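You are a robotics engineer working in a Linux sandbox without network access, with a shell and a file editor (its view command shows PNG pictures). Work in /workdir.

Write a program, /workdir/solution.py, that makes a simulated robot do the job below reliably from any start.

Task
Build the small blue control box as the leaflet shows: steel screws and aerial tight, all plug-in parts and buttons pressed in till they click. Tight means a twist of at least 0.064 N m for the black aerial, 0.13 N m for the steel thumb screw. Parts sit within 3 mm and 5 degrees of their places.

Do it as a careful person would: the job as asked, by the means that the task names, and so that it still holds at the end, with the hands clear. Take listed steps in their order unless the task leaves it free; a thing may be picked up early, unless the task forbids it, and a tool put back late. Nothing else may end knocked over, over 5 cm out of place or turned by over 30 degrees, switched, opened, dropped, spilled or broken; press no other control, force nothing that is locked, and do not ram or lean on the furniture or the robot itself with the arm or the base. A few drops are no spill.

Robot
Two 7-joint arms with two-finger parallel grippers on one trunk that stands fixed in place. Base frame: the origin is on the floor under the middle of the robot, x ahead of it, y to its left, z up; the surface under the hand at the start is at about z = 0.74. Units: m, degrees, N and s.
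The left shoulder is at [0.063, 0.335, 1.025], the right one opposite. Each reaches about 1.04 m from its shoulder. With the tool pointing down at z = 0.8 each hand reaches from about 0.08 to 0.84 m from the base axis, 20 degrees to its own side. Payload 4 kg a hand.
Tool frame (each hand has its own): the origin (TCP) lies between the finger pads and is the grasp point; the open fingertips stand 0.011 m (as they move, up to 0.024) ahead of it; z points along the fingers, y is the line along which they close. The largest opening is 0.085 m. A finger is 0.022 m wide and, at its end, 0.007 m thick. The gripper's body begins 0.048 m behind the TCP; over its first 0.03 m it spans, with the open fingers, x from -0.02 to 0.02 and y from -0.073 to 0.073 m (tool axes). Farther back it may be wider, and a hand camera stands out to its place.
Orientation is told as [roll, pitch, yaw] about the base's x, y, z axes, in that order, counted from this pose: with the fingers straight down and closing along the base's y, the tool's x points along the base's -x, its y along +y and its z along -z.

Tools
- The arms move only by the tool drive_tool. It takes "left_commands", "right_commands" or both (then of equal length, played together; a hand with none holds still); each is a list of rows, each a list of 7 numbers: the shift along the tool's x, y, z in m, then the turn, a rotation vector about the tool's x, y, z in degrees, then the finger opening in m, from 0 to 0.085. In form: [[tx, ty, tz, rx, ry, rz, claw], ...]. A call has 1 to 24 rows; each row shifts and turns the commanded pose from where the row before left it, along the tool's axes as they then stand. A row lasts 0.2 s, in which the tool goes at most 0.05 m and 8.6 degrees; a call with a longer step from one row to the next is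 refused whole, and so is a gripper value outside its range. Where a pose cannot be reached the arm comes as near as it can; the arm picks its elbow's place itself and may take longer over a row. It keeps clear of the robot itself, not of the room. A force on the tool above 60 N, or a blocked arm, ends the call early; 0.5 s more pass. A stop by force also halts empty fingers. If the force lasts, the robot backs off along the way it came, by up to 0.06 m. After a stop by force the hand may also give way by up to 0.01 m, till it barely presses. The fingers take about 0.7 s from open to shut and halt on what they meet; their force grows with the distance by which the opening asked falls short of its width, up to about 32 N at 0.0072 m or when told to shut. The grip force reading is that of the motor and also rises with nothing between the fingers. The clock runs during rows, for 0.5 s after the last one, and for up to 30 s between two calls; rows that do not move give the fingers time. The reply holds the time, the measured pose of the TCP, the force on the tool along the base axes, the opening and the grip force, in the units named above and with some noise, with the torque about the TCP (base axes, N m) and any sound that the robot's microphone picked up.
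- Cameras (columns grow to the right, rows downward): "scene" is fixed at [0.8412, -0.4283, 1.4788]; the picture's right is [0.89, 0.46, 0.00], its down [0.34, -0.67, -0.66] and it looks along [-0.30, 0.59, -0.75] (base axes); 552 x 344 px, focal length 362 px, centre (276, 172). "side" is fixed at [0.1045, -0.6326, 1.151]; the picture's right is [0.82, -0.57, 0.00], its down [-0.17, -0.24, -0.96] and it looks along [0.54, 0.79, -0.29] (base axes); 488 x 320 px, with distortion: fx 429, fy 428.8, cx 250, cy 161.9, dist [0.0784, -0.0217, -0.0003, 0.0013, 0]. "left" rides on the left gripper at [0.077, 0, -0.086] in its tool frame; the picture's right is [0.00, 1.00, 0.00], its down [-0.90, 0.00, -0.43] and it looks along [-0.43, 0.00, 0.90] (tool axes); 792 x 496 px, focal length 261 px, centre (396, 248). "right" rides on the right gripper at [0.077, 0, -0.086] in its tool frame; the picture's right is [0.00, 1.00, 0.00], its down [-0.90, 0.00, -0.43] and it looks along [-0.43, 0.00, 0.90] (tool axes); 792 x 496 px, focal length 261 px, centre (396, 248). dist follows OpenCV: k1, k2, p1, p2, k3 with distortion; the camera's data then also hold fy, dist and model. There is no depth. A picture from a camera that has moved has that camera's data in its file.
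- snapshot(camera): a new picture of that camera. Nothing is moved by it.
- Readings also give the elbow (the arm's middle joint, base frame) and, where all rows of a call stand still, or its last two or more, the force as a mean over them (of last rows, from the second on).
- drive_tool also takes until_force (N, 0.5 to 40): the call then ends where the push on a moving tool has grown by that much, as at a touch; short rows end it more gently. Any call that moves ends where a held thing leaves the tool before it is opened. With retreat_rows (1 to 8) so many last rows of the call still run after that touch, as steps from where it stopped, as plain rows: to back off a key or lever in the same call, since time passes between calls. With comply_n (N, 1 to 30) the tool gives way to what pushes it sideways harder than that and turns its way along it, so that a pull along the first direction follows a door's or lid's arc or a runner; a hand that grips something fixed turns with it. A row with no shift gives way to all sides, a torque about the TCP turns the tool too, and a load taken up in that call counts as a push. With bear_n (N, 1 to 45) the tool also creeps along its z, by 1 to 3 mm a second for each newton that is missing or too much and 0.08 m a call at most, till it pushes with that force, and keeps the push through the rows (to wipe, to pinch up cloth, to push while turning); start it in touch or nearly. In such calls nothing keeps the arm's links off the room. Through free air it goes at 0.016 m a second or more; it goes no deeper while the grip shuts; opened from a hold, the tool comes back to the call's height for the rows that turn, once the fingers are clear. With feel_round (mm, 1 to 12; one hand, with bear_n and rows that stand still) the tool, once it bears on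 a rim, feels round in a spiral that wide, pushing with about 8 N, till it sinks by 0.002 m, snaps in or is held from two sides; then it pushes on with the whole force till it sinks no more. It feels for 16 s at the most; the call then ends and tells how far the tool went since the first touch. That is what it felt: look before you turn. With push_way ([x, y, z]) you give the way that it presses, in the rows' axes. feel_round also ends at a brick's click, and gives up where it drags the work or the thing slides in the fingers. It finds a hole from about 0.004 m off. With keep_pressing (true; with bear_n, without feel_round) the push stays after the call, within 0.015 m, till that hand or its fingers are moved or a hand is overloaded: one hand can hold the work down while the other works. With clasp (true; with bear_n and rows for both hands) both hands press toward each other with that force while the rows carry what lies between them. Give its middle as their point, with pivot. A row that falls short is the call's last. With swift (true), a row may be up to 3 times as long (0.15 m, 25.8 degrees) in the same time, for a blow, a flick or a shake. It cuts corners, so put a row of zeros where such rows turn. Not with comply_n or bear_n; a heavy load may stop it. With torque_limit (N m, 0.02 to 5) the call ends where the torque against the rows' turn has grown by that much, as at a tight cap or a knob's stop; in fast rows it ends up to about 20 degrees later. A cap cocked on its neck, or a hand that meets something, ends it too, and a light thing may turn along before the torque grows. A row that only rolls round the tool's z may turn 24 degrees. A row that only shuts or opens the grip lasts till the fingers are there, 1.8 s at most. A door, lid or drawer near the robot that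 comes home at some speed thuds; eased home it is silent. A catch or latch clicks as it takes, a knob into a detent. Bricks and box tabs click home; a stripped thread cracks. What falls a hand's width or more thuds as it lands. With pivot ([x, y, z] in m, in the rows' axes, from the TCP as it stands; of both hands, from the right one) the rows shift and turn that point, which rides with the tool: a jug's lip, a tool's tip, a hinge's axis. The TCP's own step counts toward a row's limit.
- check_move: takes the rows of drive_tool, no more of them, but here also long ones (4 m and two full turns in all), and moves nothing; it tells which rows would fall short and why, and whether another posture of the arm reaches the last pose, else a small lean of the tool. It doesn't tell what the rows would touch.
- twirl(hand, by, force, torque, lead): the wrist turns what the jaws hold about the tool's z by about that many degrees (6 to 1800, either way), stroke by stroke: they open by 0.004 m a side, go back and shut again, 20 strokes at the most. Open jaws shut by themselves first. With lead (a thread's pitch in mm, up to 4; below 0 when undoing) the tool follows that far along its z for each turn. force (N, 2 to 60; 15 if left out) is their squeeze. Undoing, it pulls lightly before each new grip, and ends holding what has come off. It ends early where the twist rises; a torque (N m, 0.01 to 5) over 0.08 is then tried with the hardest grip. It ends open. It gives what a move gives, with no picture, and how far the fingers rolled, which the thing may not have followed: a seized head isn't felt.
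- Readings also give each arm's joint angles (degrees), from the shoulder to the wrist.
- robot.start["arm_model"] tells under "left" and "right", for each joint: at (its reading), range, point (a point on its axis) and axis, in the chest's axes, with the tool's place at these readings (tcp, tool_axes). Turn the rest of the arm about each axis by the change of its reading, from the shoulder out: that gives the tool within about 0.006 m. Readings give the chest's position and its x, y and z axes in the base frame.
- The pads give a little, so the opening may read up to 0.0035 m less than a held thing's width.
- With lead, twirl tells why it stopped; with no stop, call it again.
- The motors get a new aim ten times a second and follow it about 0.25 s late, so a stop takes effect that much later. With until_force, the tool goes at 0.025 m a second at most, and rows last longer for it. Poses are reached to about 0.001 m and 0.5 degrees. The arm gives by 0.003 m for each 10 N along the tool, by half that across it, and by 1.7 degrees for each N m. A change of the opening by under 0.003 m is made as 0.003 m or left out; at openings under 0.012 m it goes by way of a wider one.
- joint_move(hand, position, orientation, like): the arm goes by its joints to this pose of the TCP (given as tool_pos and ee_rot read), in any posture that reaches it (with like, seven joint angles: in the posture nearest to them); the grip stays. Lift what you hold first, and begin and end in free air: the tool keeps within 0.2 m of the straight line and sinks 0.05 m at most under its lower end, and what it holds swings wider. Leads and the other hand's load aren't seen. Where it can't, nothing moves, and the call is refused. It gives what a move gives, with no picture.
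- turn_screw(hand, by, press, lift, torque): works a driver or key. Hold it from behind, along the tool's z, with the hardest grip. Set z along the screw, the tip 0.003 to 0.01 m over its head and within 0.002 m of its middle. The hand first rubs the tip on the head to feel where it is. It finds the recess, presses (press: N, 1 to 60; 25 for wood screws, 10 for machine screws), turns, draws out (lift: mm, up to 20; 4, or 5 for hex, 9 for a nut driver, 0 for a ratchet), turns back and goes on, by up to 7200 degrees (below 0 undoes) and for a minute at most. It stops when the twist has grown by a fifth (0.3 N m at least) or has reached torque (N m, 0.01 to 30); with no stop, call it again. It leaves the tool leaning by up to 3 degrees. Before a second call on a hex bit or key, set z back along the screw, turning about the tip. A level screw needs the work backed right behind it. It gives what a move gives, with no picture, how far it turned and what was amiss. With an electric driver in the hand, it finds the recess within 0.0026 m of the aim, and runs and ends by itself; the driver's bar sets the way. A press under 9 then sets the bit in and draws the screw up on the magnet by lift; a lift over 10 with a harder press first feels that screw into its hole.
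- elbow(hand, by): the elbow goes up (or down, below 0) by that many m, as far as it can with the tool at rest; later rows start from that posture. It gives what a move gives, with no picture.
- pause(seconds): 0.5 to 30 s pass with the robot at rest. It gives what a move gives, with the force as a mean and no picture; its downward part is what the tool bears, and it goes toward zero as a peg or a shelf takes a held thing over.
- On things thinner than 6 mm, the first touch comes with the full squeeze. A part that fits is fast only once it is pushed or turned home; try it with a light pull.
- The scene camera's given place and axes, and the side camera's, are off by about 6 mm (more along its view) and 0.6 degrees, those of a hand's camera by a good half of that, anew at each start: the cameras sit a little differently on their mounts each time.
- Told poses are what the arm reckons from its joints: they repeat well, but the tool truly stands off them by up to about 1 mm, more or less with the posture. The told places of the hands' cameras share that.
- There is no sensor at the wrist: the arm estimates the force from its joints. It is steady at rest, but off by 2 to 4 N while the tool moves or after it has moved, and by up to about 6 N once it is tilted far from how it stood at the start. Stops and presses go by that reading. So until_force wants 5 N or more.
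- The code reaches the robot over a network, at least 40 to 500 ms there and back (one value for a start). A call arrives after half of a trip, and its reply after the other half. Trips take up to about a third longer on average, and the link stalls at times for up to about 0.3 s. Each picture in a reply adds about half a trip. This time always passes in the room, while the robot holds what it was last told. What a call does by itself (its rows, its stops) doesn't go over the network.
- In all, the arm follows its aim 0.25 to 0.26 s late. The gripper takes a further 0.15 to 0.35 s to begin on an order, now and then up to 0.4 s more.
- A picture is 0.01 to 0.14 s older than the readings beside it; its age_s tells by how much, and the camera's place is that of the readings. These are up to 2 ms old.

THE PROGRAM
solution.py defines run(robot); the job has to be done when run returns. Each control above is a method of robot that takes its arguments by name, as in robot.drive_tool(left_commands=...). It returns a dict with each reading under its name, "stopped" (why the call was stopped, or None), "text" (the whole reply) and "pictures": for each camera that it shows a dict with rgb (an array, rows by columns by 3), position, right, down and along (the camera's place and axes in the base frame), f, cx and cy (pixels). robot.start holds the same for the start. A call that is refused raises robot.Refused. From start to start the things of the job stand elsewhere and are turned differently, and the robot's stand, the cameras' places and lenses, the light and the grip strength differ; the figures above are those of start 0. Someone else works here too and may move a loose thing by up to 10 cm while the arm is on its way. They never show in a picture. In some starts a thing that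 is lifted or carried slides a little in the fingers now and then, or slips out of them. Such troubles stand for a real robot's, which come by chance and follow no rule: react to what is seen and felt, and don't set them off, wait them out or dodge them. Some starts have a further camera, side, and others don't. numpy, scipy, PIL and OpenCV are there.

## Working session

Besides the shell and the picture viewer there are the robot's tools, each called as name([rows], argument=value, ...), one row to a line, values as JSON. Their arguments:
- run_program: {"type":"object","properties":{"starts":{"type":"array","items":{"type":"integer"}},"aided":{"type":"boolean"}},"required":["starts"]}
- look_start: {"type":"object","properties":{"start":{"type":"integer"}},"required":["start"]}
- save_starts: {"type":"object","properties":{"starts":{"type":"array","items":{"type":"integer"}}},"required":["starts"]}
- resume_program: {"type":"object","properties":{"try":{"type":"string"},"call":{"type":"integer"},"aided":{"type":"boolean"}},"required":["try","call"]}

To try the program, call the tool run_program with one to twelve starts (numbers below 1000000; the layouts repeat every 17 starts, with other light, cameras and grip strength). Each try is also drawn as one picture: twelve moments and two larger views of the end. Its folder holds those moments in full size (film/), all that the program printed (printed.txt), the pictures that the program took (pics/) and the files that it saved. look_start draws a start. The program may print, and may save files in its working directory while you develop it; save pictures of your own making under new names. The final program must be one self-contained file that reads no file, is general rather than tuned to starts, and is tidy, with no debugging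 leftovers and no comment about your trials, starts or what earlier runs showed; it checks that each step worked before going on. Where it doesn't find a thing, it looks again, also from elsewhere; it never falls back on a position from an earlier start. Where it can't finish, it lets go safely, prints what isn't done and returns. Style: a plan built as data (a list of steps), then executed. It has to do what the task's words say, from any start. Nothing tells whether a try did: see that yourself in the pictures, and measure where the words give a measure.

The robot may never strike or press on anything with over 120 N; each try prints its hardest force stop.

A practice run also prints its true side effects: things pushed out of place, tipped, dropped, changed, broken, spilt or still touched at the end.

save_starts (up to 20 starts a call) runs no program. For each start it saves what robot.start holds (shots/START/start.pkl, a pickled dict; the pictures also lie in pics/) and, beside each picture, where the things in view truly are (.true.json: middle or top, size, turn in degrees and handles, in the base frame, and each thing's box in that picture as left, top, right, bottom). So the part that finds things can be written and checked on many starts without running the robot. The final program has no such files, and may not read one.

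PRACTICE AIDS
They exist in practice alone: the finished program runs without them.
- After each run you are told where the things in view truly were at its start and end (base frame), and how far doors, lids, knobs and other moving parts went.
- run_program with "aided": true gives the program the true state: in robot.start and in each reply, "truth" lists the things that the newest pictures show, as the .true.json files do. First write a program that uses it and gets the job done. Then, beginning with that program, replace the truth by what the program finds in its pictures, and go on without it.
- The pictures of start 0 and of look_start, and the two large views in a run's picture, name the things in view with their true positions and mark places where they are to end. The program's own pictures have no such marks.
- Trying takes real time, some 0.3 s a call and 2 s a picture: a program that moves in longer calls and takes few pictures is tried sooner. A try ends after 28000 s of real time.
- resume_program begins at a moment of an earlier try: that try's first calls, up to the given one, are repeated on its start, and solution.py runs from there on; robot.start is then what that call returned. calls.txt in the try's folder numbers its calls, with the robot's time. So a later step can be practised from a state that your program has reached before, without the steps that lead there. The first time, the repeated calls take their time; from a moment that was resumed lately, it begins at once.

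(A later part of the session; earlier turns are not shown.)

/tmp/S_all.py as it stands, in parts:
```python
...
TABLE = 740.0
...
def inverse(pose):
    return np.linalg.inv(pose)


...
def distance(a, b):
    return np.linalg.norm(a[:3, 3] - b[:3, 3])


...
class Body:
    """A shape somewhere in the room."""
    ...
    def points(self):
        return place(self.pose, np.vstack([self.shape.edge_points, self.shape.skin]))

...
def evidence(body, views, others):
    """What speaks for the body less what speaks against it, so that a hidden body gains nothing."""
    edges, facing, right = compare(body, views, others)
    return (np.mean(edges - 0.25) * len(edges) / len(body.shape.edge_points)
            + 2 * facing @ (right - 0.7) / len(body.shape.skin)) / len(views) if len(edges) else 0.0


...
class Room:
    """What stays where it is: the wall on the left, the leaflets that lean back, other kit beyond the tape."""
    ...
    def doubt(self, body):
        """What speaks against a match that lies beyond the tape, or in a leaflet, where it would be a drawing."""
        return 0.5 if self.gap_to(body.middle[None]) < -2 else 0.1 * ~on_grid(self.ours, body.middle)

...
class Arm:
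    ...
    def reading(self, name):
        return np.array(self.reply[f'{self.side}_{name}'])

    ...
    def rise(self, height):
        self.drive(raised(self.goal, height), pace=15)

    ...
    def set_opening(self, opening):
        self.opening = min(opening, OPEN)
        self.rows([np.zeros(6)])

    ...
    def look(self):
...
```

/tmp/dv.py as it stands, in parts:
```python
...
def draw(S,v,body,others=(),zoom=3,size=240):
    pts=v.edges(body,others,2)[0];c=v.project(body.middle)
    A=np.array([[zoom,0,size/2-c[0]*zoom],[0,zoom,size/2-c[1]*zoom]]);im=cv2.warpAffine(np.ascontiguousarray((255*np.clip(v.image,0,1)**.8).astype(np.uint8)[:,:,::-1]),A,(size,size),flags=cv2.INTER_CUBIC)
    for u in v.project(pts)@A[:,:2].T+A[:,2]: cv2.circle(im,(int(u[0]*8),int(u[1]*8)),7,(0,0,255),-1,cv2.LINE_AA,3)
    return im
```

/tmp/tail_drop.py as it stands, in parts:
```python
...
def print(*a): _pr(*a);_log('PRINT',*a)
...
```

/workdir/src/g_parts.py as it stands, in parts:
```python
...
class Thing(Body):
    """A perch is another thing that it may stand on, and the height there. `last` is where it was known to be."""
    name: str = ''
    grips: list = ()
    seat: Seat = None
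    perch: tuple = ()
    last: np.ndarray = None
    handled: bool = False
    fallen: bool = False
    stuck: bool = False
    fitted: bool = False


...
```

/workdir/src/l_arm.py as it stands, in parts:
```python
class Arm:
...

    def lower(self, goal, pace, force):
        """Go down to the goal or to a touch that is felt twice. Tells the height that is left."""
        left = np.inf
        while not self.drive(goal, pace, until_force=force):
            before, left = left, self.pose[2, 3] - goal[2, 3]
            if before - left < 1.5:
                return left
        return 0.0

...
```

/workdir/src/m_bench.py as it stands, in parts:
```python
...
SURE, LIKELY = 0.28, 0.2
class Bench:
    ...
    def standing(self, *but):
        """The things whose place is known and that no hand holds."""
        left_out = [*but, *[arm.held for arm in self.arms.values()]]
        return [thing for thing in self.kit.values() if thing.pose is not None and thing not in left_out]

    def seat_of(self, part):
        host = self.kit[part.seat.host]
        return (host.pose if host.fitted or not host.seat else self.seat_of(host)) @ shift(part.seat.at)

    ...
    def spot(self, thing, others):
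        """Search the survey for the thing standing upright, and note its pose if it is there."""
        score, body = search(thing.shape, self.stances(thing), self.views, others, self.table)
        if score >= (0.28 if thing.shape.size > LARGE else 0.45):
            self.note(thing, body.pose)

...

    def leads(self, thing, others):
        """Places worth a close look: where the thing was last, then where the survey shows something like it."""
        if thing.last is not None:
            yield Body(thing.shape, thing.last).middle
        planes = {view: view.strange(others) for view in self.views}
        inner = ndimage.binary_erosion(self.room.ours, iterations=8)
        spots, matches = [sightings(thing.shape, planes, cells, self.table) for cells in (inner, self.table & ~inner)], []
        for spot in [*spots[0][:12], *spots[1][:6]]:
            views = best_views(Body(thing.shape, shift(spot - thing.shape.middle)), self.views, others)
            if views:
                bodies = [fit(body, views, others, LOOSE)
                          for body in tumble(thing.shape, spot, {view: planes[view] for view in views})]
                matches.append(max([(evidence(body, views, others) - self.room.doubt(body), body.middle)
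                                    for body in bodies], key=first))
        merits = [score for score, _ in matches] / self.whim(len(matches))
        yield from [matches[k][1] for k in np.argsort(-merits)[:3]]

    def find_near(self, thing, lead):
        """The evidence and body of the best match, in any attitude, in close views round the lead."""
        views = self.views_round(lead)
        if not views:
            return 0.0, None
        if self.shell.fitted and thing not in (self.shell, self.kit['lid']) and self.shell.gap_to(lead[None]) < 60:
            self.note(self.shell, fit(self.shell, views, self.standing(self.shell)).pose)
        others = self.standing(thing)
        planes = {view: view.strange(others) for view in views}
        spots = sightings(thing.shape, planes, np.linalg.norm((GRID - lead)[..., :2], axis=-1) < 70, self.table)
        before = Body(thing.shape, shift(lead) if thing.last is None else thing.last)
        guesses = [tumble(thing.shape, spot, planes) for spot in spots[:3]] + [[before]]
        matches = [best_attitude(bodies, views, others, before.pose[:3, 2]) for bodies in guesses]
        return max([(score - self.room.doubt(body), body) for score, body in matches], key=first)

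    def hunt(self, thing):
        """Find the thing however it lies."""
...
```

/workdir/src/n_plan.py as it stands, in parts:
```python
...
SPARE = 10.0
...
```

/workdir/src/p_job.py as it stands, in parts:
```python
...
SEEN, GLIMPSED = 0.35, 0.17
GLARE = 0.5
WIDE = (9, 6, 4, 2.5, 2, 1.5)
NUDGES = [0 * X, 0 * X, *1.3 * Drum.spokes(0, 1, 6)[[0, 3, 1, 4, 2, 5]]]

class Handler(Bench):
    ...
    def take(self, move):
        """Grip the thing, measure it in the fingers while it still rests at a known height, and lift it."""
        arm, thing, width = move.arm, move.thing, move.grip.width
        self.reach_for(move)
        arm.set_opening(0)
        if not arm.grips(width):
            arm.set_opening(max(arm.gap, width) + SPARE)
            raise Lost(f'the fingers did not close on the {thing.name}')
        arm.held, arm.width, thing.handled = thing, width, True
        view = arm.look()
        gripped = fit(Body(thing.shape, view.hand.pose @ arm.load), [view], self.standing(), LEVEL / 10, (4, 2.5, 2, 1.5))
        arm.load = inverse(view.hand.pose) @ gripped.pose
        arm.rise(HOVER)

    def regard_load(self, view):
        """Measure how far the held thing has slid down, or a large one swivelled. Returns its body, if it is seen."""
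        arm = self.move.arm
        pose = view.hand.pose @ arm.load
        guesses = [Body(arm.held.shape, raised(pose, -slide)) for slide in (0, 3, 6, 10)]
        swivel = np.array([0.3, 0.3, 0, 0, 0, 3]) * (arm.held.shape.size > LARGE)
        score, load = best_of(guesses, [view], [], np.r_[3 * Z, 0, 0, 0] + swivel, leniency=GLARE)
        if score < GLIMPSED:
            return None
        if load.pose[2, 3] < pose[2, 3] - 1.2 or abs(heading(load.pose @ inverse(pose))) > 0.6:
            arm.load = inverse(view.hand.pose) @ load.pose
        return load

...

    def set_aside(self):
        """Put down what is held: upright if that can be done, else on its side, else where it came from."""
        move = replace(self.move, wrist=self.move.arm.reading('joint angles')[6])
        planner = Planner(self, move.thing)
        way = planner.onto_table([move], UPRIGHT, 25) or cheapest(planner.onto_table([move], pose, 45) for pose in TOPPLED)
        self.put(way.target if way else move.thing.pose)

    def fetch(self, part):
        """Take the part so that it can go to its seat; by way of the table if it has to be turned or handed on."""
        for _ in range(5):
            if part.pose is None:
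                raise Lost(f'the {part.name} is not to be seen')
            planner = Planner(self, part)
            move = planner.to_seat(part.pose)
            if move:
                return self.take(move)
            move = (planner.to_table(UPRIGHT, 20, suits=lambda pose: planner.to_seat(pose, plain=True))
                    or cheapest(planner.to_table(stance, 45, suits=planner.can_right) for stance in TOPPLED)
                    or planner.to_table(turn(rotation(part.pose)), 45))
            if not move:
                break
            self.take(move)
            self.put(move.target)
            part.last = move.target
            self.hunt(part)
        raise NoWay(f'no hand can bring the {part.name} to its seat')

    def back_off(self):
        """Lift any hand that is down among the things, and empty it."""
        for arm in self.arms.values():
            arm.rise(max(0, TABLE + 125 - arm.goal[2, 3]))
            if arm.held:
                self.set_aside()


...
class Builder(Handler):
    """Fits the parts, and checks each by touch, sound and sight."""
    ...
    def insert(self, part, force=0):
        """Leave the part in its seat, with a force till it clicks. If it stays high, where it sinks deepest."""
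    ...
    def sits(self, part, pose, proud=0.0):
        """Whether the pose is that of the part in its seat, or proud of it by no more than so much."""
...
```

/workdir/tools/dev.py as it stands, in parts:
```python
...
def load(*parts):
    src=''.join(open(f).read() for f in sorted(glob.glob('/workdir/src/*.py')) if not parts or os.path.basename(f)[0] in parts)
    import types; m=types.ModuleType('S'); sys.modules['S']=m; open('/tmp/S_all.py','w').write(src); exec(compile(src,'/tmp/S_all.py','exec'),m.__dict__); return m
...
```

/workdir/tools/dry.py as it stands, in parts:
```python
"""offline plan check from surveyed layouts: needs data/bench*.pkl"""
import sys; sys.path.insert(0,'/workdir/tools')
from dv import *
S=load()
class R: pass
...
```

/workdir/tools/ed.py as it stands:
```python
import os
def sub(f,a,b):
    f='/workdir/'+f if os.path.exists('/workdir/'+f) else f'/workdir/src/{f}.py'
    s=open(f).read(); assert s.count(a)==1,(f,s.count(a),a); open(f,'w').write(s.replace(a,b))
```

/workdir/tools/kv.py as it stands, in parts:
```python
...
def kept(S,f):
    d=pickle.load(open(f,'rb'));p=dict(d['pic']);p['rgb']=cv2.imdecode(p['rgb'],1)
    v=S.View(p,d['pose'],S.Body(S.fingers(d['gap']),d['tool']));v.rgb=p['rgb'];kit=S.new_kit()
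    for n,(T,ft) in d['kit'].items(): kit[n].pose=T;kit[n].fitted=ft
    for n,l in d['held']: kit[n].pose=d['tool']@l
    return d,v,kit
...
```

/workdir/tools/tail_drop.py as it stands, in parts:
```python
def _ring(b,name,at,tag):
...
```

```bash
cd /workdir; python3 - <<'E'
import sys; sys.path.insert(0,'/workdir/tools')
from ed import sub
sub('g_parts','''    """A perch is another thing that it may stand on, and the height there. `last` is where it was known to be."""
''','''    """A perch is another thing that it may stand on, and the height there.

    `last` is where it was known to be; `misses` are spots where the fingers failed to find it.
    """
''')
sub('g_parts','''    last: np.ndarray = None
''','''    last: np.ndarray = None
    misses: tuple = ()
''')
sub('m_bench','''        """Places worth a close look: where the thing was last, then where the survey shows something like it."""
        if thing.last is not None:
            yield Body(thing.shape, thing.last).middle
''','''        """Places worth a close look: where the thing was last, its seat, then where the survey shows its like."""
        if thing.last is not None:
            yield Body(thing.shape, thing.last).middle
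        if thing.handled and thing.seat and distance(thing.last, self.seat_of(thing)) > 30:
            yield Body(thing.shape, self.seat_of(thing)).middle
''')
sub('m_bench','''    def leads(self, thing, others):
''','''    def doubt(self, thing, body):
        """What speaks against a match: its place in the room, a miss there, or another small part at the spot."""
        small = [other.middle for other in self.standing(thing) if other.shape.size < 35 and not other.fitted]
        near = [np.linalg.norm((spot - body.middle)[:2]) < 15 for spot in [*thing.misses, *small]]
        return self.room.doubt(body) + 0.08 * sum(near)

    def leads(self, thing, others):
''')
sub('m_bench','evidence(body, views, others) - self.room.doubt(body), body.middle)','evidence(body, views, others) - self.doubt(thing, body), body.middle)')
sub('m_bench','(score - self.room.doubt(body), body) for','(score - self.doubt(thing, body), body) for')
sub('p_job','''            arm.set_opening(max(arm.gap, width) + SPARE)
''','''            thing.misses += (thing.middle,)
            arm.set_opening(max(arm.gap, width) + SPARE)
''')
sub('p_job','''            self.hunt(part)
            if not self.sits(part, part.pose):
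                raise Trouble''','''            score, body = self.find_near(part, part.middle)
            if score < LIKELY / 2 or not self.sits(part, body.pose):
                raise Trouble''')
sub('p_job','''    def regard_load(self, view):
''','''    def regard_load(self, view, utmost=10):
''')
sub('p_job','for slide in (0, 3, 6, 10)]','for slide in np.arange(0, utmost, 3.3)]')
sub('p_job','''    def set_aside(self):
        """Put down what is held: upright if that can be done, else on its side, else where it came from."""
        move = replace(self.move, wrist=self.move.arm.reading('joint angles')[6])
''','''    def set_aside(self):
        """Put down what is held, however far it has slid: upright or on its side, else where it came from."""
        arm = self.move.arm
        height = np.ptp(Body(arm.held.shape, arm.goal @ arm.load).points[:, 2])
        arm.rise_to(CLEAR + height)
        self.regard_load(arm.look(), height)
        move = self.move = replace(self.move, grasp=inverse(arm.load), wrist=arm.reading('joint angles')[6])
''')
sub('p_job','''            arm.rise(max(0, TABLE + 125 - arm.goal[2, 3]))
''','''            arm.rise_to(CLEAR)
''')
sub('p_job','''GLARE = 0.5
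''','''GLARE = 0.5
CLEAR = TABLE + 125
''')
sub('l_arm','''    def lower(self, goal, pace, force):
''','''    def rise_to(self, level):
        self.rise(max(0, level - self.goal[2, 3]))

    def lower(self, goal, pace, force):
''')
E
grep -n "\.last" src/*.py | cut -c1-150
cat > /tmp/t121.py <<'E'
import sys; sys.path.insert(0,'/workdir/tools')
from dry import *
from kv import kept
r=R();r.start=pickle.load(open('/workdir/shots/2/start.pkl','rb'));b=S.Builder(r)
rd,poses=pickle.load(open('/workdir/runs/046_start121/bench1.pkl','rb'));b.room=S.Room.__new__(S.Room);b.room.__dict__=rd
fs=sorted(glob.glob('/workdir/runs/046_start121/v*_ring.pkl'));ims=[]
for grp,lead in ((fs[:4],(712,94,790)),(fs[12:16],(693,-84,755))):
    K=[kept(S,f) for f in grp]
    for n,t in K[0][2].items(): b.kit[n].pose=t.pose;b.kit[n].fitted=t.fitted
    p=b.kit['first screw'];p.last=p.pose;b.views_round=lambda s:[k[1] for k in K]
    sc,body=b.find_near(p,np.array(lead,float));print(grp[0][-14:],'%.2f'%sc,body.middle,b.sits(p,body.pose),b.doubt(p,body),b.kit['tile'].middle)
    ims+=[draw(S,k[1],body,[],zoom=3,size=180) for k in K]
cv2.imwrite('/workdir/view/s121.png',np.hstack(ims))
E
python3 /tmp/t121.py
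```

```text
src/l_arm.py:50:        thing.pose, thing.last, thing.fallen = None, raised(body.pose, TABLE - body.points[:, 2].min()), True
src/m_bench.py:52:        missing = [Body(thing.shape, thing.last) for thing in self.kit.values()
src/m_bench.py:53:                   if thing.pose is None and thing.last is not None]
src/m_bench.py:173:            thing.last, thing.pose = thing.last if thing.pose is None else thing.pose, None
src/m_bench.py:191:        if thing.last is not None:
src/m_bench.py:192:            yield Body(thing.shape, thing.last).middle
src/m_bench.py:193:        if thing.handled and thing.seat and distance(thing.last, self.seat_of(thing)) > 30:
src/m_bench.py:218:        before = Body(thing.shape, shift(lead) if thing.last is None else thing.last)
src/p_job.py:121:            part.last = move.target
src/p_job.py:211:            part.last = part.pose
/v281_ring.pkl 0.25 [712.07  94.19 790.92] True 0.0 [ 607.96 -122.21  747.5 ]
/v320_ring.pkl 0.24 [ 618.52 -114.98  767.46] False 0.08 [ 607.96 -122.21  747.5 ]
```

View /workdir/view/s121.png

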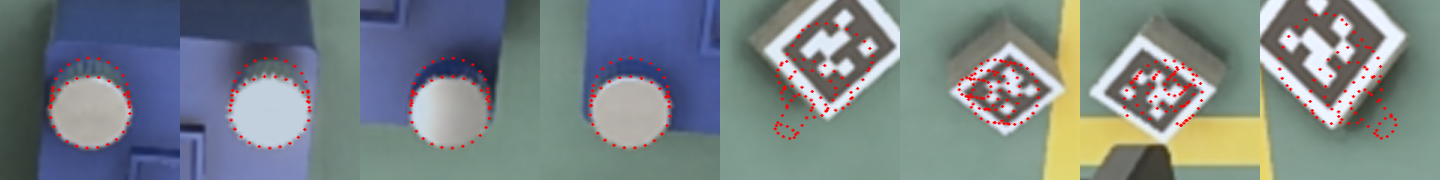

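```bash
cd /workdir; ls; wc -l src/*.py; cat tools/build.py; cat /tmp/cfg.py; cat tools/inject.py; cat tools/tail_log.py
```

```text
__pycache__
data
lib.py
phys.py
pics
runs
shots
solution.py
src
start0
tools
view
   95 src/a_base.py
  185 src/b_shapes.py
   52 src/c_hand.py
  207 src/d_view.py
  147 src/e_fit.py
   93 src/e_tumble.py
   46 src/f_room.py
   95 src/g_parts.py
   68 src/k_kin.py
  121 src/l_arm.py
  233 src/m_bench.py
  200 src/n_plan.py
  339 src/p_job.py
   29 src/z_main.py
 1910 total
import glob,sys
src=''.join(open(f).read() for f in sorted(glob.glob('/workdir/src/*.py')))
if len(sys.argv)>1: src+='\n'+open(sys.argv[1]).read()
open('/workdir/solution.py','w').write(src); compile(src,'solution.py','exec'); print(src.count('\n'),'lines')
_late=['first screw','second screw','tile','green button','white button','black button','mushroom','aerial']
_CFG={121:(_late[2:],{}),
123:(_late,{'box':.3,'lid':.6}),
134:(_late,{'box':.5,'board':.7}),
139:(_late,{'box':.6,'lid':.8}),
140:(_late,{'box':.55,'board':.85,'battery':.9}),
143:(_late,{'box':.4,'relay':.9,'lid':.5}),
149:(_late,{'box':.7,'card':.9,'battery':1.0}),
136:(_late[:2],{'relay':1.0,'tile':.9,'white button':1.0,'aerial':.5}),
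137:(_late[:2],{'card':1.0,'green button':.8,'mushroom':1.0}),
142:(_late[:2],{'board':1.0,'lid':1.0,'tile':1.0,'aerial':1.0}),
148:(_late[:2],{'battery':.75,'black button':.9,'mushroom':.7}),
145:(_late[1:],{'relay':.75,'first screw':1.0})}
import os
_S=int(os.getcwd().split('start')[-1]) if 'start' in os.getcwd() else 0
_names=[s[1] for s in PLAN]
if _S in _CFG:
    _skip,_drops=_CFG[_S]
    PLAN=[s for s in PLAN if s[1] not in _skip]
    _tv=Builder.travel
    def _trav(s,arm,goal):
        f=arm.held and _drops.pop(arm.held.name,None)
        if f is not None and arm.held:
            a=arm.goal;mid=shift(f*(goal-a)[:3,3])@a@turn(rotation(inverse(a)@goal),f)
            for h in (0,30,60,90):
                if h==90 or s.clearance(raised(mid,h),arm.width,s.cloud(),Body(arm.held.shape,raised(mid,h)@arm.load))>4: break
            try: _tv(s,arm,raised(mid,h))
            except NoWay: _log('inject: no way')
            _log('INJECT drop',arm.held.name,f,_r(place(arm.goal@arm.load,arm.held.shape.middle),0))
            arm.robot.drive_tool(**{arm.side+'_commands':[[0,0,0,0,0,0,(arm.width+8)/1e3]]*3})
            arm.set_opening(0)
        return _tv(s,arm,goal)
    Builder.travel=_trav
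import pickle,time,traceback,re
_N={'blue control box':'box','circuit board':'board','blue box lid':'lid','orange relay':'relay','radio card':'card','battery pack':'battery','steel thumb screw':'screw','marker tile':'tile','green run button':'green button','white home button':'white button','black grip button':'black button','red stop mushroom':'mushroom','black aerial':'aerial','board rest':'rest','small parts holder':'holder'}
_L=open('log.txt','w');_G=dict(truth=[],n=0,t=0,views=0,best=None)
_pr=print
def _log(*a): _pr(f"[{_G['n']} {_G['t']:.0f}]",*a,file=_L,flush=True)
def _r(v,k=1): return '('+' '.join(f'{x:.{k}f}' for x in np.ravel(v))+')'
def _true(name,body):
    k='screw' if 'screw' in name else name
    c=[x for x in _G['truth'] if _N.get(x['name'])==k]
    if not c: return 'no truth'
    x=min(c,key=lambda x:np.linalg.norm(np.array(x['centre'])*1e3-body.middle))
    per={'box':360,'lid':360,'board':360,'tile':360,'holder':180,'rest':180,'battery':180,'relay':180,'card':180}.get(k)
    dy=0 if not per else (heading(body.pose)-x['yaw']+per/2)%per-per/2
    return f"err{_r([*(body.middle[:2]-np.array(x['centre'][:2])*1e3),body.points[:,2].min()-x['foot_top_z'][0]*1e3,dy])} tilt {x.get('tilt')}"
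class _R:
    def __init__(s,r): s.r=r;s.start=r.start;s.Refused=r.Refused
    def __getattr__(s,k):
        f=getattr(s.r,k)
        def g(**kw):
            try: o=f(**kw)
            except s.r.Refused as e: _log('REFUSED',k,e);raise
            _G['n']+=1;_G['t']=o.get('t',_G['t'])
            t=o.get('truth');t=t['things'] if isinstance(t,dict) else t
            if t and k=='snapshot': _G['truth']=t
            if k=='snapshot': _G['pic']=dict(o['pictures'][kw['camera']])
            side='left' if 'left_commands' in kw or kw.get('hand')=='left' else 'right'
            extra=[l for l in o['text'].splitlines() if not re.match(r'(t|left_\w+|right_\w+|left_joint angles|right_joint angles|chest \w+):',l) and l.strip() and 'picture' not in l.lower() and 'mean force' not in l and 'joints allow' not in l]
            extra=[re.sub(r'; the commanded pose.*| \((left|right) hand\)|the force on the tool changed by as much as was asked','',l) for l in extra]
            if k=='twirl': extra=[l for l in extra if l not in('fingers rolled: 120.0','strokes: 1')];_G['el']=o[side+'_elbow'][1]
            if k=='twirl' and extra: extra.append('elbow %.0f'%(1e3*_G['el']))
            if k=='twirl' and extra or 'bear_n' in kw or o['stopped'] or any('heard' in l for l in extra):
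                _log('   ',k,{a:b for a,b in kw.items() if 'commands' not in a and a not in('push_way','hand','like','position','orientation','lead','force')},'z %.1f gap %.1f'%(o[side+'_tool_pos'][2]*1e3,o[side+'_finger_gap']*1e3),'F',_r(o[side+'_force']),'|',' / '.join(extra)[:260])
            return o
        return g
_best=best_of
def best_of(*a,**k):
    o=_best(*a,**k);_G['best']=o;return o
_look=Arm.look
def _lk(s):
    v=_look(s);v.pic=_G['pic'];v.n=_G['n'];v.truth=_G['truth'];v.gap=round(float(s.width if s.held else s.gap));_G['view']=v;return v
Arm.look=_lk
def _keep(v,b,tag):
    pickle.dump(dict(pic={k:(cv2.imencode('.png',x)[1] if k=='rgb' else x) for k,x in v.pic.items()},pose=v.pose,tool=v.hand.pose,gap=v.gap,truth=v.truth,kit={n:(t.pose,t.fitted) for n,t in b.kit.items()},held=[(a.held.name,a.load) for a in b.arms.values() if a.held]),open(f'v{v.n:03d}_{tag}.pkl','wb'))
def _wrap(name,before=None,after=None):
    f=getattr(Builder,name)
    def g(s,*a,**k):
        if before: before(s,*a,**k)
        try: o=f(s,*a,**k)
        except Trouble as e:
            if name!='carry_out' and not hasattr(e,'told'): e.told=1;_log('TROUBLE in',name,e,'score %.2f'%(_G['best'][0] if _G['best'] else 0))
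            raise
        if after: after(s,o,*a,**k)
        return o
    setattr(Builder,name,g)
_wrap('measure',lambda s,t,v,*a,**k:_keep(v,s,t.name.split()[0]),lambda s,o,t,v,*a,**k:_log('  measure',t.name,'%.2f'%_G['best'][0],_true(t.name,t)))
_wrap('carry_out',lambda s,a,n,*e:_log('STEP',n))
_wrap('take',lambda s,m:_log(' take',m.thing.name,m.arm.side,'w',m.grip.width,'lean %.0f'%angle(m.grasp[:3,2],-Z),'at',_r(m.thing.middle,0),'cost %.1f'%m.cost),lambda s,o,m:_log('  gap %.1f force %.0f'%(m.arm.gap,m.arm.reading('finger_force'))))
def _lu(s,o,*a,**k):
    a=s.move.arm;b=Body(a.held.shape,_G['view'].hand.pose@a.load);d=s.move.grasp@a.load
    _log('  load',_r(d[:3,3]),_r(rotation(d)),'gap %.1f'%a.gap,'%.2f'%likeness(b,[_G['view']],[],.5),_true(a.held.name,b))
_wrap('regard_load',None,_lu)
def _ho(s,p): return (s.move.arm.pose@s.move.arm.load)[2,3]-p[2,3]
_wrap('insert');_wrap('try_seat',None,lambda s,o,p,w,n,f:_log('  tried',_r(n[:2]),'height %.1f'%o,'clicked',bool(s.clicks)))
_wrap('let_go',lambda s,p:_log('  let go, height %.1f'%_ho(s,p)))
_wrap('put',lambda s,p:_log('  put at',_r(p[:3,3],0),'tilt %.0f'%angle(p[:3,2],Z)))
_wrap('push_home',lambda s,p:_log('  push home'))
_wrap('set_aside',lambda s:_log('  set aside'))
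_wrap('views_round',None,lambda s,o,*a:[_keep(v,s,'ring') for v in o])
_wrap('find_near',None,lambda s,o,t,l:_log('  near',_r(l,0),'%.2f'%o[0],o[1] and (_r(o[1].middle,0),'tilt %.0f'%angle(o[1].pose[:3,2],Z),_true(t.name,o[1]))))
_wrap('hunt',lambda s,t:_log(' hunt',t.name))
_wrap('confirm',None,lambda s,o,p,*a:_log('  confirm %.2f'%_G['best'][0],_r(_G['best'][1].middle-p.middle),_true(p.name,p)))
_wrap('travel')
def _ts(s,o):
    _log('stock: missing',[n for n,t in s.kit.items() if t.pose is None])
    pickle.dump((s.room.__dict__,{n:t.pose for n,t in s.kit.items()}),open(f'bench{s.surveys}.pkl','wb'))
_wrap('take_stock',lambda s:[_keep(v,s,f'survey{s.surveys}') for v in s.views],_ts)
def print(*a): _pr(*a);_log('PRINT',*a)
_run=run
def run(robot):
    t=time.time()
    try: _run(_R(robot))
    except Exception: _log(traceback.format_exc());raise
    finally: _log('END real %.0f cpu %.0f'%(time.time()-t,time.process_time()))
_wd=Builder.withdraw
def _final(s):
    try:
        s.back_off();box=s.kit['box'];arm=s.arms['left' if box.middle[1]>-50 else 'right']
        if s.arms['left'].robot.start.get('truth'):
            s.look_from(arm,hand_pose(min(box.middle[0],660),box.middle[1],930,180));T={}
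            for x in _G['truth']: T.setdefault(_N.get(x['name']),[]).append(x)
            B=T['box'][0];P=shift(*np.array(B['centre'][:2])*1e3,B['foot_top_z'][0]*1e3)@turn(Z,B['yaw']);keep=box.pose;out=[]
            def seat(p): return P if p.name=='box' else seat(s.kit[p.seat.host])@shift(p.seat.at)
            for n,p in s.kit.items():
                if p.seat:
                    m=Body(p.shape,seat(p));c=T.get('screw' if 'screw' in n else n)
                    if not c: out.append(n+' ?');continue
                    x=min(c,key=lambda x:np.linalg.norm(np.array(x['centre'])*1e3-m.middle));per={'lid':360,'board':360,'tile':360,'battery':180,'relay':180,'card':180}.get(n)
                    e=[np.linalg.norm(np.array(x['centre'][:2])*1e3-m.middle[:2]),x['foot_top_z'][0]*1e3-m.points[:,2].min(),0 if not per else (x['yaw']-B['yaw']+per/2)%per-per/2,x.get('tilt') or 0]
                    if e[0]>1.9 or abs(e[1])>1.1 or abs(e[2])>2 or e[3]>1: out.append(n+_r(e))
            _log('FINAL off:',out)
    except Exception as e: _log('FINAL failed',repr(e))
    _wd(s)
Builder.withdraw=_final
_wrap('follow',None,lambda s,o,p,v,z:_log('  load follow %.2f'%_G['best'][0],_r(p.pose[:2,3]),_r(place(inverse(v.hand.pose),p.pose[:3,3])[:2]),_true(p.name,p)))
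```

```bash
cd /workdir; cat src/m_bench.py src/n_plan.py
```

```text
# ---------------------------------------------------------------- knowing the bench and moving over it

PARKS = {'left': hand_pose(250, 290, 1000, 180), 'right': hand_pose(280, -380, 1000, 180)}
LANE = [(400, 0), (490, 20), (600, 20), (710, 20)]
STATIONS = [(side, hand_pose(x, y, 920, 180, lean))
            for side, y, way in [('left', 310, 1), ('left', 110, -1), ('right', -120, 1)] for x, lean in LANE[::way]]
SIDESTEPS = [(0, 0, 0), (-30, -70, -10), (25, -35, 20)]
HUB = np.array([450.0, 60.0])
ROOMY = 18.0
LARGE = 80.0
ARMS_APART = 150.0
SURE, LIKELY = 0.28, 0.2


class Bench:
    """Where everything is, how to find it again, and how to move among it."""

    def __init__(self, robot):
        self.clicks = []
        self.arms = {side: Arm(robot, side, self.clicks) for side in ('left', 'right')}
        self.parked = {arm: arm.chain.skeleton(arm.chain.solve([PARKS[side]])[0])[0] for side, arm in self.arms.items()}
        self.kit = new_kit()
        self.room, self.views, self.surveys, self.failures = None, [], 0, 0

    @property
    def table(self):
        return ~self.room.beyond if self.room else np.ones(GRID.shape[:2], bool)

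    def whim(self, count):
        """Factors on the costs of the choices, so that what failed twice is not tried again the same way."""
        return 1 + max(0, self.failures - 1) * np.random.default_rng(self.failures).random(count)

    def standing(self, *but):
        """The things whose place is known and that no hand holds."""
        left_out = [*but, *[arm.held for arm in self.arms.values()]]
        return [thing for thing in self.kit.values() if thing.pose is not None and thing not in left_out]

    def seat_of(self, part):
        host = self.kit[part.seat.host]
        return (host.pose if host.fitted or not host.seat else self.seat_of(host)) @ shift(part.seat.at)

    def seats_of(self, part):
        return [self.seat_of(part) @ way for way in part.seat.ways]

    def nearest_seat(self, part, pose):
        return min(self.seats_of(part), key=lambda seat: np.linalg.norm(rotation(inverse(seat) @ pose)))

    def cloud(self, *but):
        """Points of all that stands about; a missing thing may still be where it was."""
        missing = [Body(thing.shape, thing.last) for thing in self.kit.values()
                   if thing.pose is None and thing.last is not None]
        return np.vstack([self.room.clutter] + [body.points for body in self.standing(*but) + missing])

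    def clearance(self, tool, gap, cloud, load=None):
        """How far the hand at this pose, and a load in it, keep from the room and the cloud; ROOMY at most."""
        if not off_table(tool, gap):
            return -1.0
        least = ROOMY
        for body in [Body(fingers(round(gap)), tool), Body(WRIST, tool)] + ([load] if load else []):
            hull = place(body.pose, body.shape.edge_points)
            near = cloud[np.all((cloud > hull.min(0) - ROOMY) & (cloud < hull.max(0) + ROOMY), 1)]
            least = min(least, self.room.gap_to(hull).min(), body.gap_to(near).min(initial=ROOMY))
        return least

    def postures(self, arm, tools):
        """The arm's postures for the tool poses, and which of them it can take while the other arm is parked."""
        postures, reached = arm.chain.solve(tools)
        parked, = [points for other, points in self.parked.items() if other is not arm]
        gaps = np.linalg.norm(arm.chain.skeleton(postures)[:, :, None] - parked, axis=-1)
        return postures, reached & (gaps.min((1, 2)) > ARMS_APART)

    def path_is_clear(self, arm, postures):
        legs = [np.linspace(a, b, 2 + int(np.abs(b - a).max() / 2)) for a, b in zip(postures, postures[1:])]
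        tools, joints, _ = arm.chain.forward(np.vstack(legs))
        cloud = self.cloud()

        def clearance(tool):
            load = arm.held and Body(arm.held.shape, tool @ arm.load)
            return self.clearance(tool, max(arm.gap, arm.width * bool(arm.held)), cloud, load)

        margin = min(clearance(tools[0]), clearance(tools[-1])) - 2
        leftmost = np.max(joints[:, 3:6, 1] + [65, 45, 45], 1)
        return leftmost.max() < max(self.room.wall, leftmost[0] + 1) and all(clearance(tool) >= margin for tool in tools)

    def travel(self, arm, goal):
        """Bring the hand to the goal along the lowest clear way, with the other arm out of it."""
        for other in self.arms.values():
            if other is not arm and goal is not PARKS[arm.side] and other.goal is not PARKS[other.side]:
                self.travel(other, PARKS[other.side])
        ways = sorted(product((0, 100, 125, 150, 180, 220), (0, 0.15, 0.4, 0.8)), key=lambda way: way[0] + 300 * way[1])
        for height, pull in ways:
            detours = [shift(pull * (HUB - end[:2, 3]), max(0, TABLE + height - end[2, 3])) for end in (arm.goal, goal)]
            poses = [detour @ end for detour, end in zip(detours, (arm.goal, goal)) if detour[:3, 3].any()] + [goal]
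            postures, reached = self.postures(arm, poses)
            if reached.all() and (not self.room or self.path_is_clear(arm, [arm.reading('joint angles'), *postures])):
                with suppress(NoWay):
                    for pose, posture in zip(poses, postures):
                        arm.swing(pose, posture)
                    return
        raise NoWay(f'the {arm.side} arm has no clear way')

    def look_from(self, arm, station):
        if station is not arm.goal:
            self.travel(arm, station)
        if not arm.held and arm.opening < OPEN:
            arm.set_opening(OPEN)
        return arm.look()

    def views_round(self, spot):
        """Close views of a spot from four sides, or as near to that as the room and the arms allow."""
        arms = sorted(self.arms.values(), key=lambda arm: np.linalg.norm(arm.chain.shoulder - spot))
        cloud, views = self.cloud(), []
        under = np.vstack([np.r_[spot[:2], TABLE + 35], *(self.shell.points if self.shell.fitted else ())])
        spot = np.r_[spot[:2], under[np.linalg.norm(under[:, :2] - spot[:2], axis=1) < 30, 2].max() + 10]
        for yaw in (90, 180, 270, 0):
            for inward, arm, tilt, away, more in product((0, 50, 100), arms, (0, 15, 30), (75, 110), (0, 30, -30)):
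                outward = turn(unit(np.cross(spot - arm.chain.shoulder, Z)), tilt)
                station = shift(inward * unit(HUB - spot[:2]), 0) @ shift(spot) @ outward @ hand_pose(0, 0, away, yaw + more)
                if self.clearance(station, OPEN, cloud) > 12 and self.postures(arm, [station])[1][0]:
                    with suppress(NoWay):
                        views.append(self.look_from(arm, station))
                        break
        return views

    def stances(self, thing):
        """The ways in which the thing may be standing, and where."""
        ours = self.room.ours if self.room else self.table
        if thing.fitted:
            return [(shift(0, 0, TABLE + (thing.seat.at[2] if thing.seat else 0)), LEVEL, ours)]
        free = ours & ~footprint([other for other in self.standing(thing) if other.name != 'rest'])
        stances = [(shift(0, 0, TABLE), LEVEL, free)]
        if thing.perch:
            support, height = self.kit[thing.perch[0]], thing.perch[1]
            if support.name == 'rest':
                stances += [(shift(0, 0, TABLE + height), LEVEL, free), (shift(0, 0, TABLE + height / 2), LOOSE, free)]
            elif support.pose is not None:
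                stances.append((shift(0, 0, TABLE + height), LEVEL, footprint([support])))
        return stances

    def spot(self, thing, others):
        """Search the survey for the thing standing upright, and note its pose if it is there."""
        score, body = search(thing.shape, self.stances(thing), self.views, others, self.table)
        if score >= (0.28 if thing.shape.size > LARGE else 0.45):
            self.note(thing, body.pose)

    def note(self, thing, pose):
        """Note the thing's pose; what has been built moves as one."""
        for other in self.standing(thing) if thing.fitted else ():
            if other.fitted:
                other.pose = pose @ inverse(thing.pose) @ other.pose
        thing.pose = pose

    @property
    def shell(self):
        """The outermost large part of what has been built."""
        return self.kit['lid' if self.kit['lid'].fitted else 'box']

    def survey(self):
        """Look the table over, each time from other places, and find the room and every thing."""
        aside = shift(SIDESTEPS[self.surveys % len(SIDESTEPS)])
        self.surveys += 1
        self.views = []
        for side, station in STATIONS:
            with suppress(NoWay):
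                self.views.append(self.look_from(self.arms[side], aside @ station))
        self.take_stock()

    def take_stock(self):
        loose = [thing for thing in self.kit.values() if not thing.fitted]
        for thing in loose:
            thing.last, thing.pose = thing.last if thing.pose is None else thing.pose, None
        if self.shell.fitted:
            self.spot(self.shell, [])
        for thing in [thing for thing in loose if thing.shape.size > 50]:
            self.spot(thing, self.standing())
        self.room = self.room or Room(self.views, self.standing())
        for thing in [thing for thing in loose if thing.pose is None]:
            self.spot(thing, self.standing())
        self.room.note_clutter(self.views, self.standing())

    def doubt(self, thing, body):
        """What speaks against a match: its place in the room, a miss there, or another small part at the spot."""
        small = [other.middle for other in self.standing(thing) if other.shape.size < 35 and not other.fitted]
        near = [np.linalg.norm((spot - body.middle)[:2]) < 15 for spot in [*thing.misses, *small]]
        return self.room.doubt(body) + 0.08 * sum(near)

    def leads(self, thing, others):
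        """Places worth a close look: where the thing was last, its seat, then where the survey shows its like."""
        if thing.last is not None:
            yield Body(thing.shape, thing.last).middle
        if thing.handled and thing.seat and distance(thing.last, self.seat_of(thing)) > 30:
            yield Body(thing.shape, self.seat_of(thing)).middle
        planes = {view: view.strange(others) for view in self.views}
        inner = ndimage.binary_erosion(self.room.ours, iterations=8)
        spots, matches = [sightings(thing.shape, planes, cells, self.table) for cells in (inner, self.table & ~inner)], []
        for spot in [*spots[0][:12], *spots[1][:6]]:
            views = best_views(Body(thing.shape, shift(spot - thing.shape.middle)), self.views, others)
            if views:
                bodies = [fit(body, views, others, LOOSE)
                          for body in tumble(thing.shape, spot, {view: planes[view] for view in views})]
                matches.append(max([(evidence(body, views, others) - self.doubt(thing, body), body.middle)
                                    for body in bodies], key=first))
        merits = [score for score, _ in matches] / self.whim(len(matches))
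        yield from [matches[k][1] for k in np.argsort(-merits)[:3]]

    def find_near(self, thing, lead):
        """The evidence and body of the best match, in any attitude, in close views round the lead."""
        views = self.views_round(lead)
        if not views:
            return 0.0, None
        if self.shell.fitted and thing not in (self.shell, self.kit['lid']) and self.shell.gap_to(lead[None]) < 60:
            self.note(self.shell, fit(self.shell, views, self.standing(self.shell)).pose)
        others = self.standing(thing)
        planes = {view: view.strange(others) for view in views}
        spots = sightings(thing.shape, planes, np.linalg.norm((GRID - lead)[..., :2], axis=-1) < 70, self.table)
        before = Body(thing.shape, shift(lead) if thing.last is None else thing.last)
        guesses = [tumble(thing.shape, spot, planes) for spot in spots[:3]] + [[before]]
        matches = [best_attitude(bodies, views, others, before.pose[:3, 2]) for bodies in guesses]
        return max([(score - self.doubt(thing, body), body) for score, body in matches], key=first)

    def hunt(self, thing):
        """Find the thing however it lies."""
        matches = []
        for lead in self.leads(thing, self.standing(thing)):
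            matches.append(self.find_near(thing, lead))
            if matches[-1][0] > SURE:
                break
        score, body = max(matches, key=first, default=(0.0, None))
        thing.pose = body.pose if score > LIKELY - 0.012 * self.failures else None
        if thing.pose is None:
            raise Lost(f'the {thing.name} is not to be seen')


# ---------------------------------------------------------------- choosing grips and places

HOVER = 60.0
SPARE = 10.0
STEEPEST = 58.0
STROKE = 120
DROP = 5.0


@dataclass
class Move:
    """An arm holds a thing with its tool at the grasp, a pose in the thing's frame, and takes it to the target."""
    arm: Arm
    thing: Thing
    grip: Grip
    grasp: np.ndarray
    opening: float
    wrist: float
    cost: float
    target: np.ndarray = None

    @property
    def hover(self):
        """A height from which the fingers are clear of the thing."""
        tips = place(self.thing.pose @ self.grasp, fingertip(self.grip.width) * Z)
        return max(HOVER, self.thing.points[:, 2].max() - tips[2] + 20)

    @property
    def plain(self):
        return self.grasp[2, 2] < -0.999


def cheapest(moves):
    return min(filter(None, moves), key=lambda move: move.cost, default=None)


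def workable(tools):
    """Whether the hand comes from above, with its fingers about level with each other."""
    return (angle(tools[..., :3, 2], -Z) < STEEPEST) & (np.abs(tools[..., 2, 1]) < 0.6)


def plain_grasps(thing):
    """Grips, grasps and their costs, along the thing's axes and with the middle of the pads."""
    for rank, grip in enumerate(thing.grips):
        for way in grip.ways:
            yield grip, shift(grip.centre) @ way @ DOWN @ shift(0, 0, grip.depth - fingertip(grip.width)), 2 * rank


def leaning_grasps(thing, ends):
    """The same at any lean and to either side, with the deepest bite that keeps the tips off the ground at both ends."""
    tips = np.array(list(product(np.arange(-16, 16.1, 1), [0], np.arange(-16, 12.1, 1))))
    floors = [max(TABLE, Body(thing.shape, end).points[:, 2].min() - DROP) for end in ends]
    for (rank, grip), lean in product(enumerate(thing.grips), range(-180, 180, 10)):
        faces = grip.centre + grip.extent * np.array(list(product(np.linspace(-1, 1, 7), repeat=3)))
        for hand in [shift(grip.centre) @ way @ DOWN @ turn(Y, lean) for way in grip.ways]:
            if workable(ends @ hand).all():
                touched = np.unique(place(inverse(hand), faces).round(1) * [1, 0, 1], axis=0)
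                x, _, z = (tips[:, None] - touched).transpose(2, 0, 1)
                bites = np.minimum(11 - np.abs(x), z).max(1).clip(0.1, 7)
                costs = 16 / bites - 2 + np.hypot(tips[:, 0], tips[:, 2] - grip.depth) / 10
                heights = np.array([place(tool, tips)[:, 2] - 11 * abs(tool[2, 0]) - floor
                                    for tool, floor in zip(ends @ hand, floors)]).T
                for k in {np.argmin(costs + 99 * (np.any(heights < margins, 1) | (tips[:, 0] * side < 7 * abs(side))))
                          for margins in product((2, 7, 12, 17), repeat=2) for side in (-1, 0, 1)}:
                    grasp = hand @ shift(tips[k] - fingertip(grip.width) * Z)
                    if bites[k] > 2.4 and all(off_table(tool, grip.width + SPARE) for tool in ends @ grasp):
                        yield grip, grasp, 2 * rank + costs[k]


def lying(thing, stance):
    """The thing in this stance on the table, its middle over the origin. If it topples it is let go a little higher."""
    body = Body(thing.shape, stance)
    return shift(-body.middle[:2], TABLE + DROP * (stance[2, 2] < 0.5) - body.points[:, 2].min()) @ stance


class Planner:
    """Finds the ways to take hold of a thing and to put it somewhere; after failures, also with less play in the fingers."""

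    def __init__(self, bench, thing):
        self.bench, self.thing = bench, thing
        self.cloud = bench.cloud(thing)
        self.spare = SPARE / 2 if bench.failures > 2 and bench.failures % 4 else SPARE
        self.known = {}

    def room_for(self, tool, gap):
        """The hand's clearance on its way down to this pose; none if its fingers would shut on something else, too."""
        key = tool.round(3).tobytes(), gap
            least = ROOMY
            for height, opening in [(0, gap), (15, gap), (35, gap), (HOVER, OPEN)]:
                if least > 0:
                    least = min(least, self.bench.clearance(drawn_back(tool, height), opening, self.cloud))
            self.known[key] = least if least < 0 or self.bench.clearance(tool, gap - self.spare, self.cloud) > -1.5 else 0

    def rate(self, arm, tools, gaps, wrist):
        """The cost of working at each tool pose, infinite where it cannot be done, and the wrist's angle there."""
        costs, wrists = np.full((2, len(tools)), np.inf)
        tilts = angle(tools[:, :3, 2], -Z)
        chosen = np.flatnonzero(workable(tools))
        if len(chosen):
            postures, reached = self.bench.postures(arm, np.vstack([tools[chosen], raised(tools[chosen], HOVER + 20)]))
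            for k, posture, both in zip(chosen, postures, reached.reshape(2, -1).all(0)):
                room = self.room_for(tools[k], gaps[k]) if both else 0
                if room > 0.6:
                    wrists[k] = posture[6]
                    strain = abs(posture[6] - wrist) / 90 + abs(posture[6]) / 180 + 30 / posture[3]
                    costs[k] = 12 / room + strain + (tilts[k] / 20) ** 2 + 15 * abs(tools[k, 2, 1])
        return costs * self.bench.whim(len(costs)), wrists

    def picks(self, source, target=None):
        """The moves that take hold of the thing at the source, the cheapest first; for a target, leaning ones too."""
        own = Body(self.thing.shape, np.eye(4)).points
        grasps = plain_grasps(self.thing) if target is None else leaning_grasps(self.thing, np.array([source, target]))
        options = [(grip, grasp, cost) for grip, grasp, cost in grasps
                   if Body(fingers(round(grip.width + self.spare)), grasp).gap_to(own).min() > 1]
        tools = np.reshape([source @ grasp for _, grasp, _ in options], (-1, 4, 4))
        moves = []
        for arm in self.bench.arms.values():
            costs, wrists = self.rate(arm, tools, [grip.width + self.spare for grip, _, _ in options], 0)
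            moves += [Move(arm, self.thing, grip, grasp, grip.width + self.spare, wrist, cost + extra)
                      for (grip, grasp, cost), extra, wrist in zip(options, costs, wrists) if extra < np.inf]
        return sorted(moves, key=lambda move: move.cost)

    def from_above(self, roll):
        """The best way straight down to the thing where it is, with room to roll on clockwise by so much."""
        moves = []
        for move in self.picks(self.thing.pose):
            tools = self.thing.pose @ move.grasp @ np.array(turns(Z, *range(0, roll + 1, 15)))
            moves.append((self.rate(move.arm, tools, [move.opening] * len(tools), 0)[0].max(), move))
        cost, move = min(moves, key=first, default=(np.inf, None))
        if cost < np.inf:
            return move
        raise NoWay(f'no hand can come down on the {self.thing.name}')

    def onto_top(self):
        """The arm and the tool pose that best bring the tips of the shut fingers onto the thing's top."""
        top = place(self.thing.pose, self.thing.shape.high * Z)
        tools = shift(top + fingertip(0) * Z) @ ANY_YAW @ DOWN
        cost, arm, tool = min([(cost, arm, tool) for arm in self.bench.arms.values() for cost, tool in
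                               zip(self.rate(arm, tools, [self.spare] * len(tools), 0)[0], tools)], key=first)
        if cost < np.inf:
            return arm, tool
        raise NoWay(f'no hand can press on the {self.thing.name}')

    def best(self, picks, targets):
        """The cheapest of the first few ways from one of the picks to one of the targets, or None."""
        moves = []
        for move in picks:
            costs, _ = self.rate(move.arm, np.array(targets) @ move.grasp, [move.opening] * len(targets), move.wrist)
            if costs.min() < np.inf:
                moves.append(replace(move, cost=move.cost + costs.min(), target=targets[costs.argmin()]))
            if len(moves) == 12:
                break
        return cheapest(moves)

    def to_seat(self, source, plain=False):
        """The move from the source pose straight to the thing's seat, or None."""
        seats = self.bench.seats_of(self.thing)
        move = self.best(self.picks(source), seats)
        if plain or move and move.cost < 14:
            return move
        return self.best(self.picks(source, seats[0]), seats) or move

    def can_right(self, pose):
        """Whether a hand could stand the thing up once it has been dropped from this pose, landing a little askew."""
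        body = Body(self.thing.shape, pose)
        return all(self.picks(body.nudged(np.r_[-DROP * Z, yaw * Z]).pose, lying(self.thing, UPRIGHT)) for yaw in (-8, 8))

    def free_poses(self, stance, spare, centre):
        """The bare spots of the table, from the centre outward, each with the poses in which the thing has room there."""
        taken = footprint(self.bench.standing(self.thing)) | ~self.bench.room.ours
        taken |= footprint([self.thing]) & (place(inverse(self.thing.pose), GRID)[..., 2] < -5)
        taken[cells_of(self.bench.room.clutter)] = True
        elbow_room = CELL * ndimage.distance_transform_edt(np.pad(~taken, 1))[1:-1, 1:-1]
        poses = ANY_YAW @ lying(self.thing, stance)
        outlines = np.array([place(pose, self.thing.shape.edge_points) for pose in poses])
        spots = GRID[::3, ::3, :2][elbow_room[::3, ::3] > spare]
        for spot in spots[np.argsort(np.linalg.norm(spots - centre, axis=1))]:
            yield spot, shift(spot, 0) @ poses[on_grid(elbow_room, outlines[..., :2] + spot).min(1) > spare]

    def onto_table(self, picks, stance, spare, centre=HUB, suits=lambda pose: True):
        """A move from one of the picks to a free spot that suits, or None."""
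        picks, tried = [move for move in picks if workable(stance @ move.grasp)], []
        for spot, poses in self.free_poses(stance, spare, centre) if picks else ():
            targets = list(filter(suits, poses)) if all(np.linalg.norm(spot - other) > 50 for other in tried) else []
            if targets:
                move = self.best(picks, targets)
                if move or len(tried) == 6:
                    return move
                tried.append(spot)
        return None

    def to_table(self, stance, *where, **options):
        """A move that takes the thing from where it is to a free spot, or None."""
        source = self.thing.pose
        return (self.onto_table(self.picks(source), stance, *where, **options)
                or self.onto_table(self.picks(source, lying(self.thing, stance)), stance, *where, **options))
```

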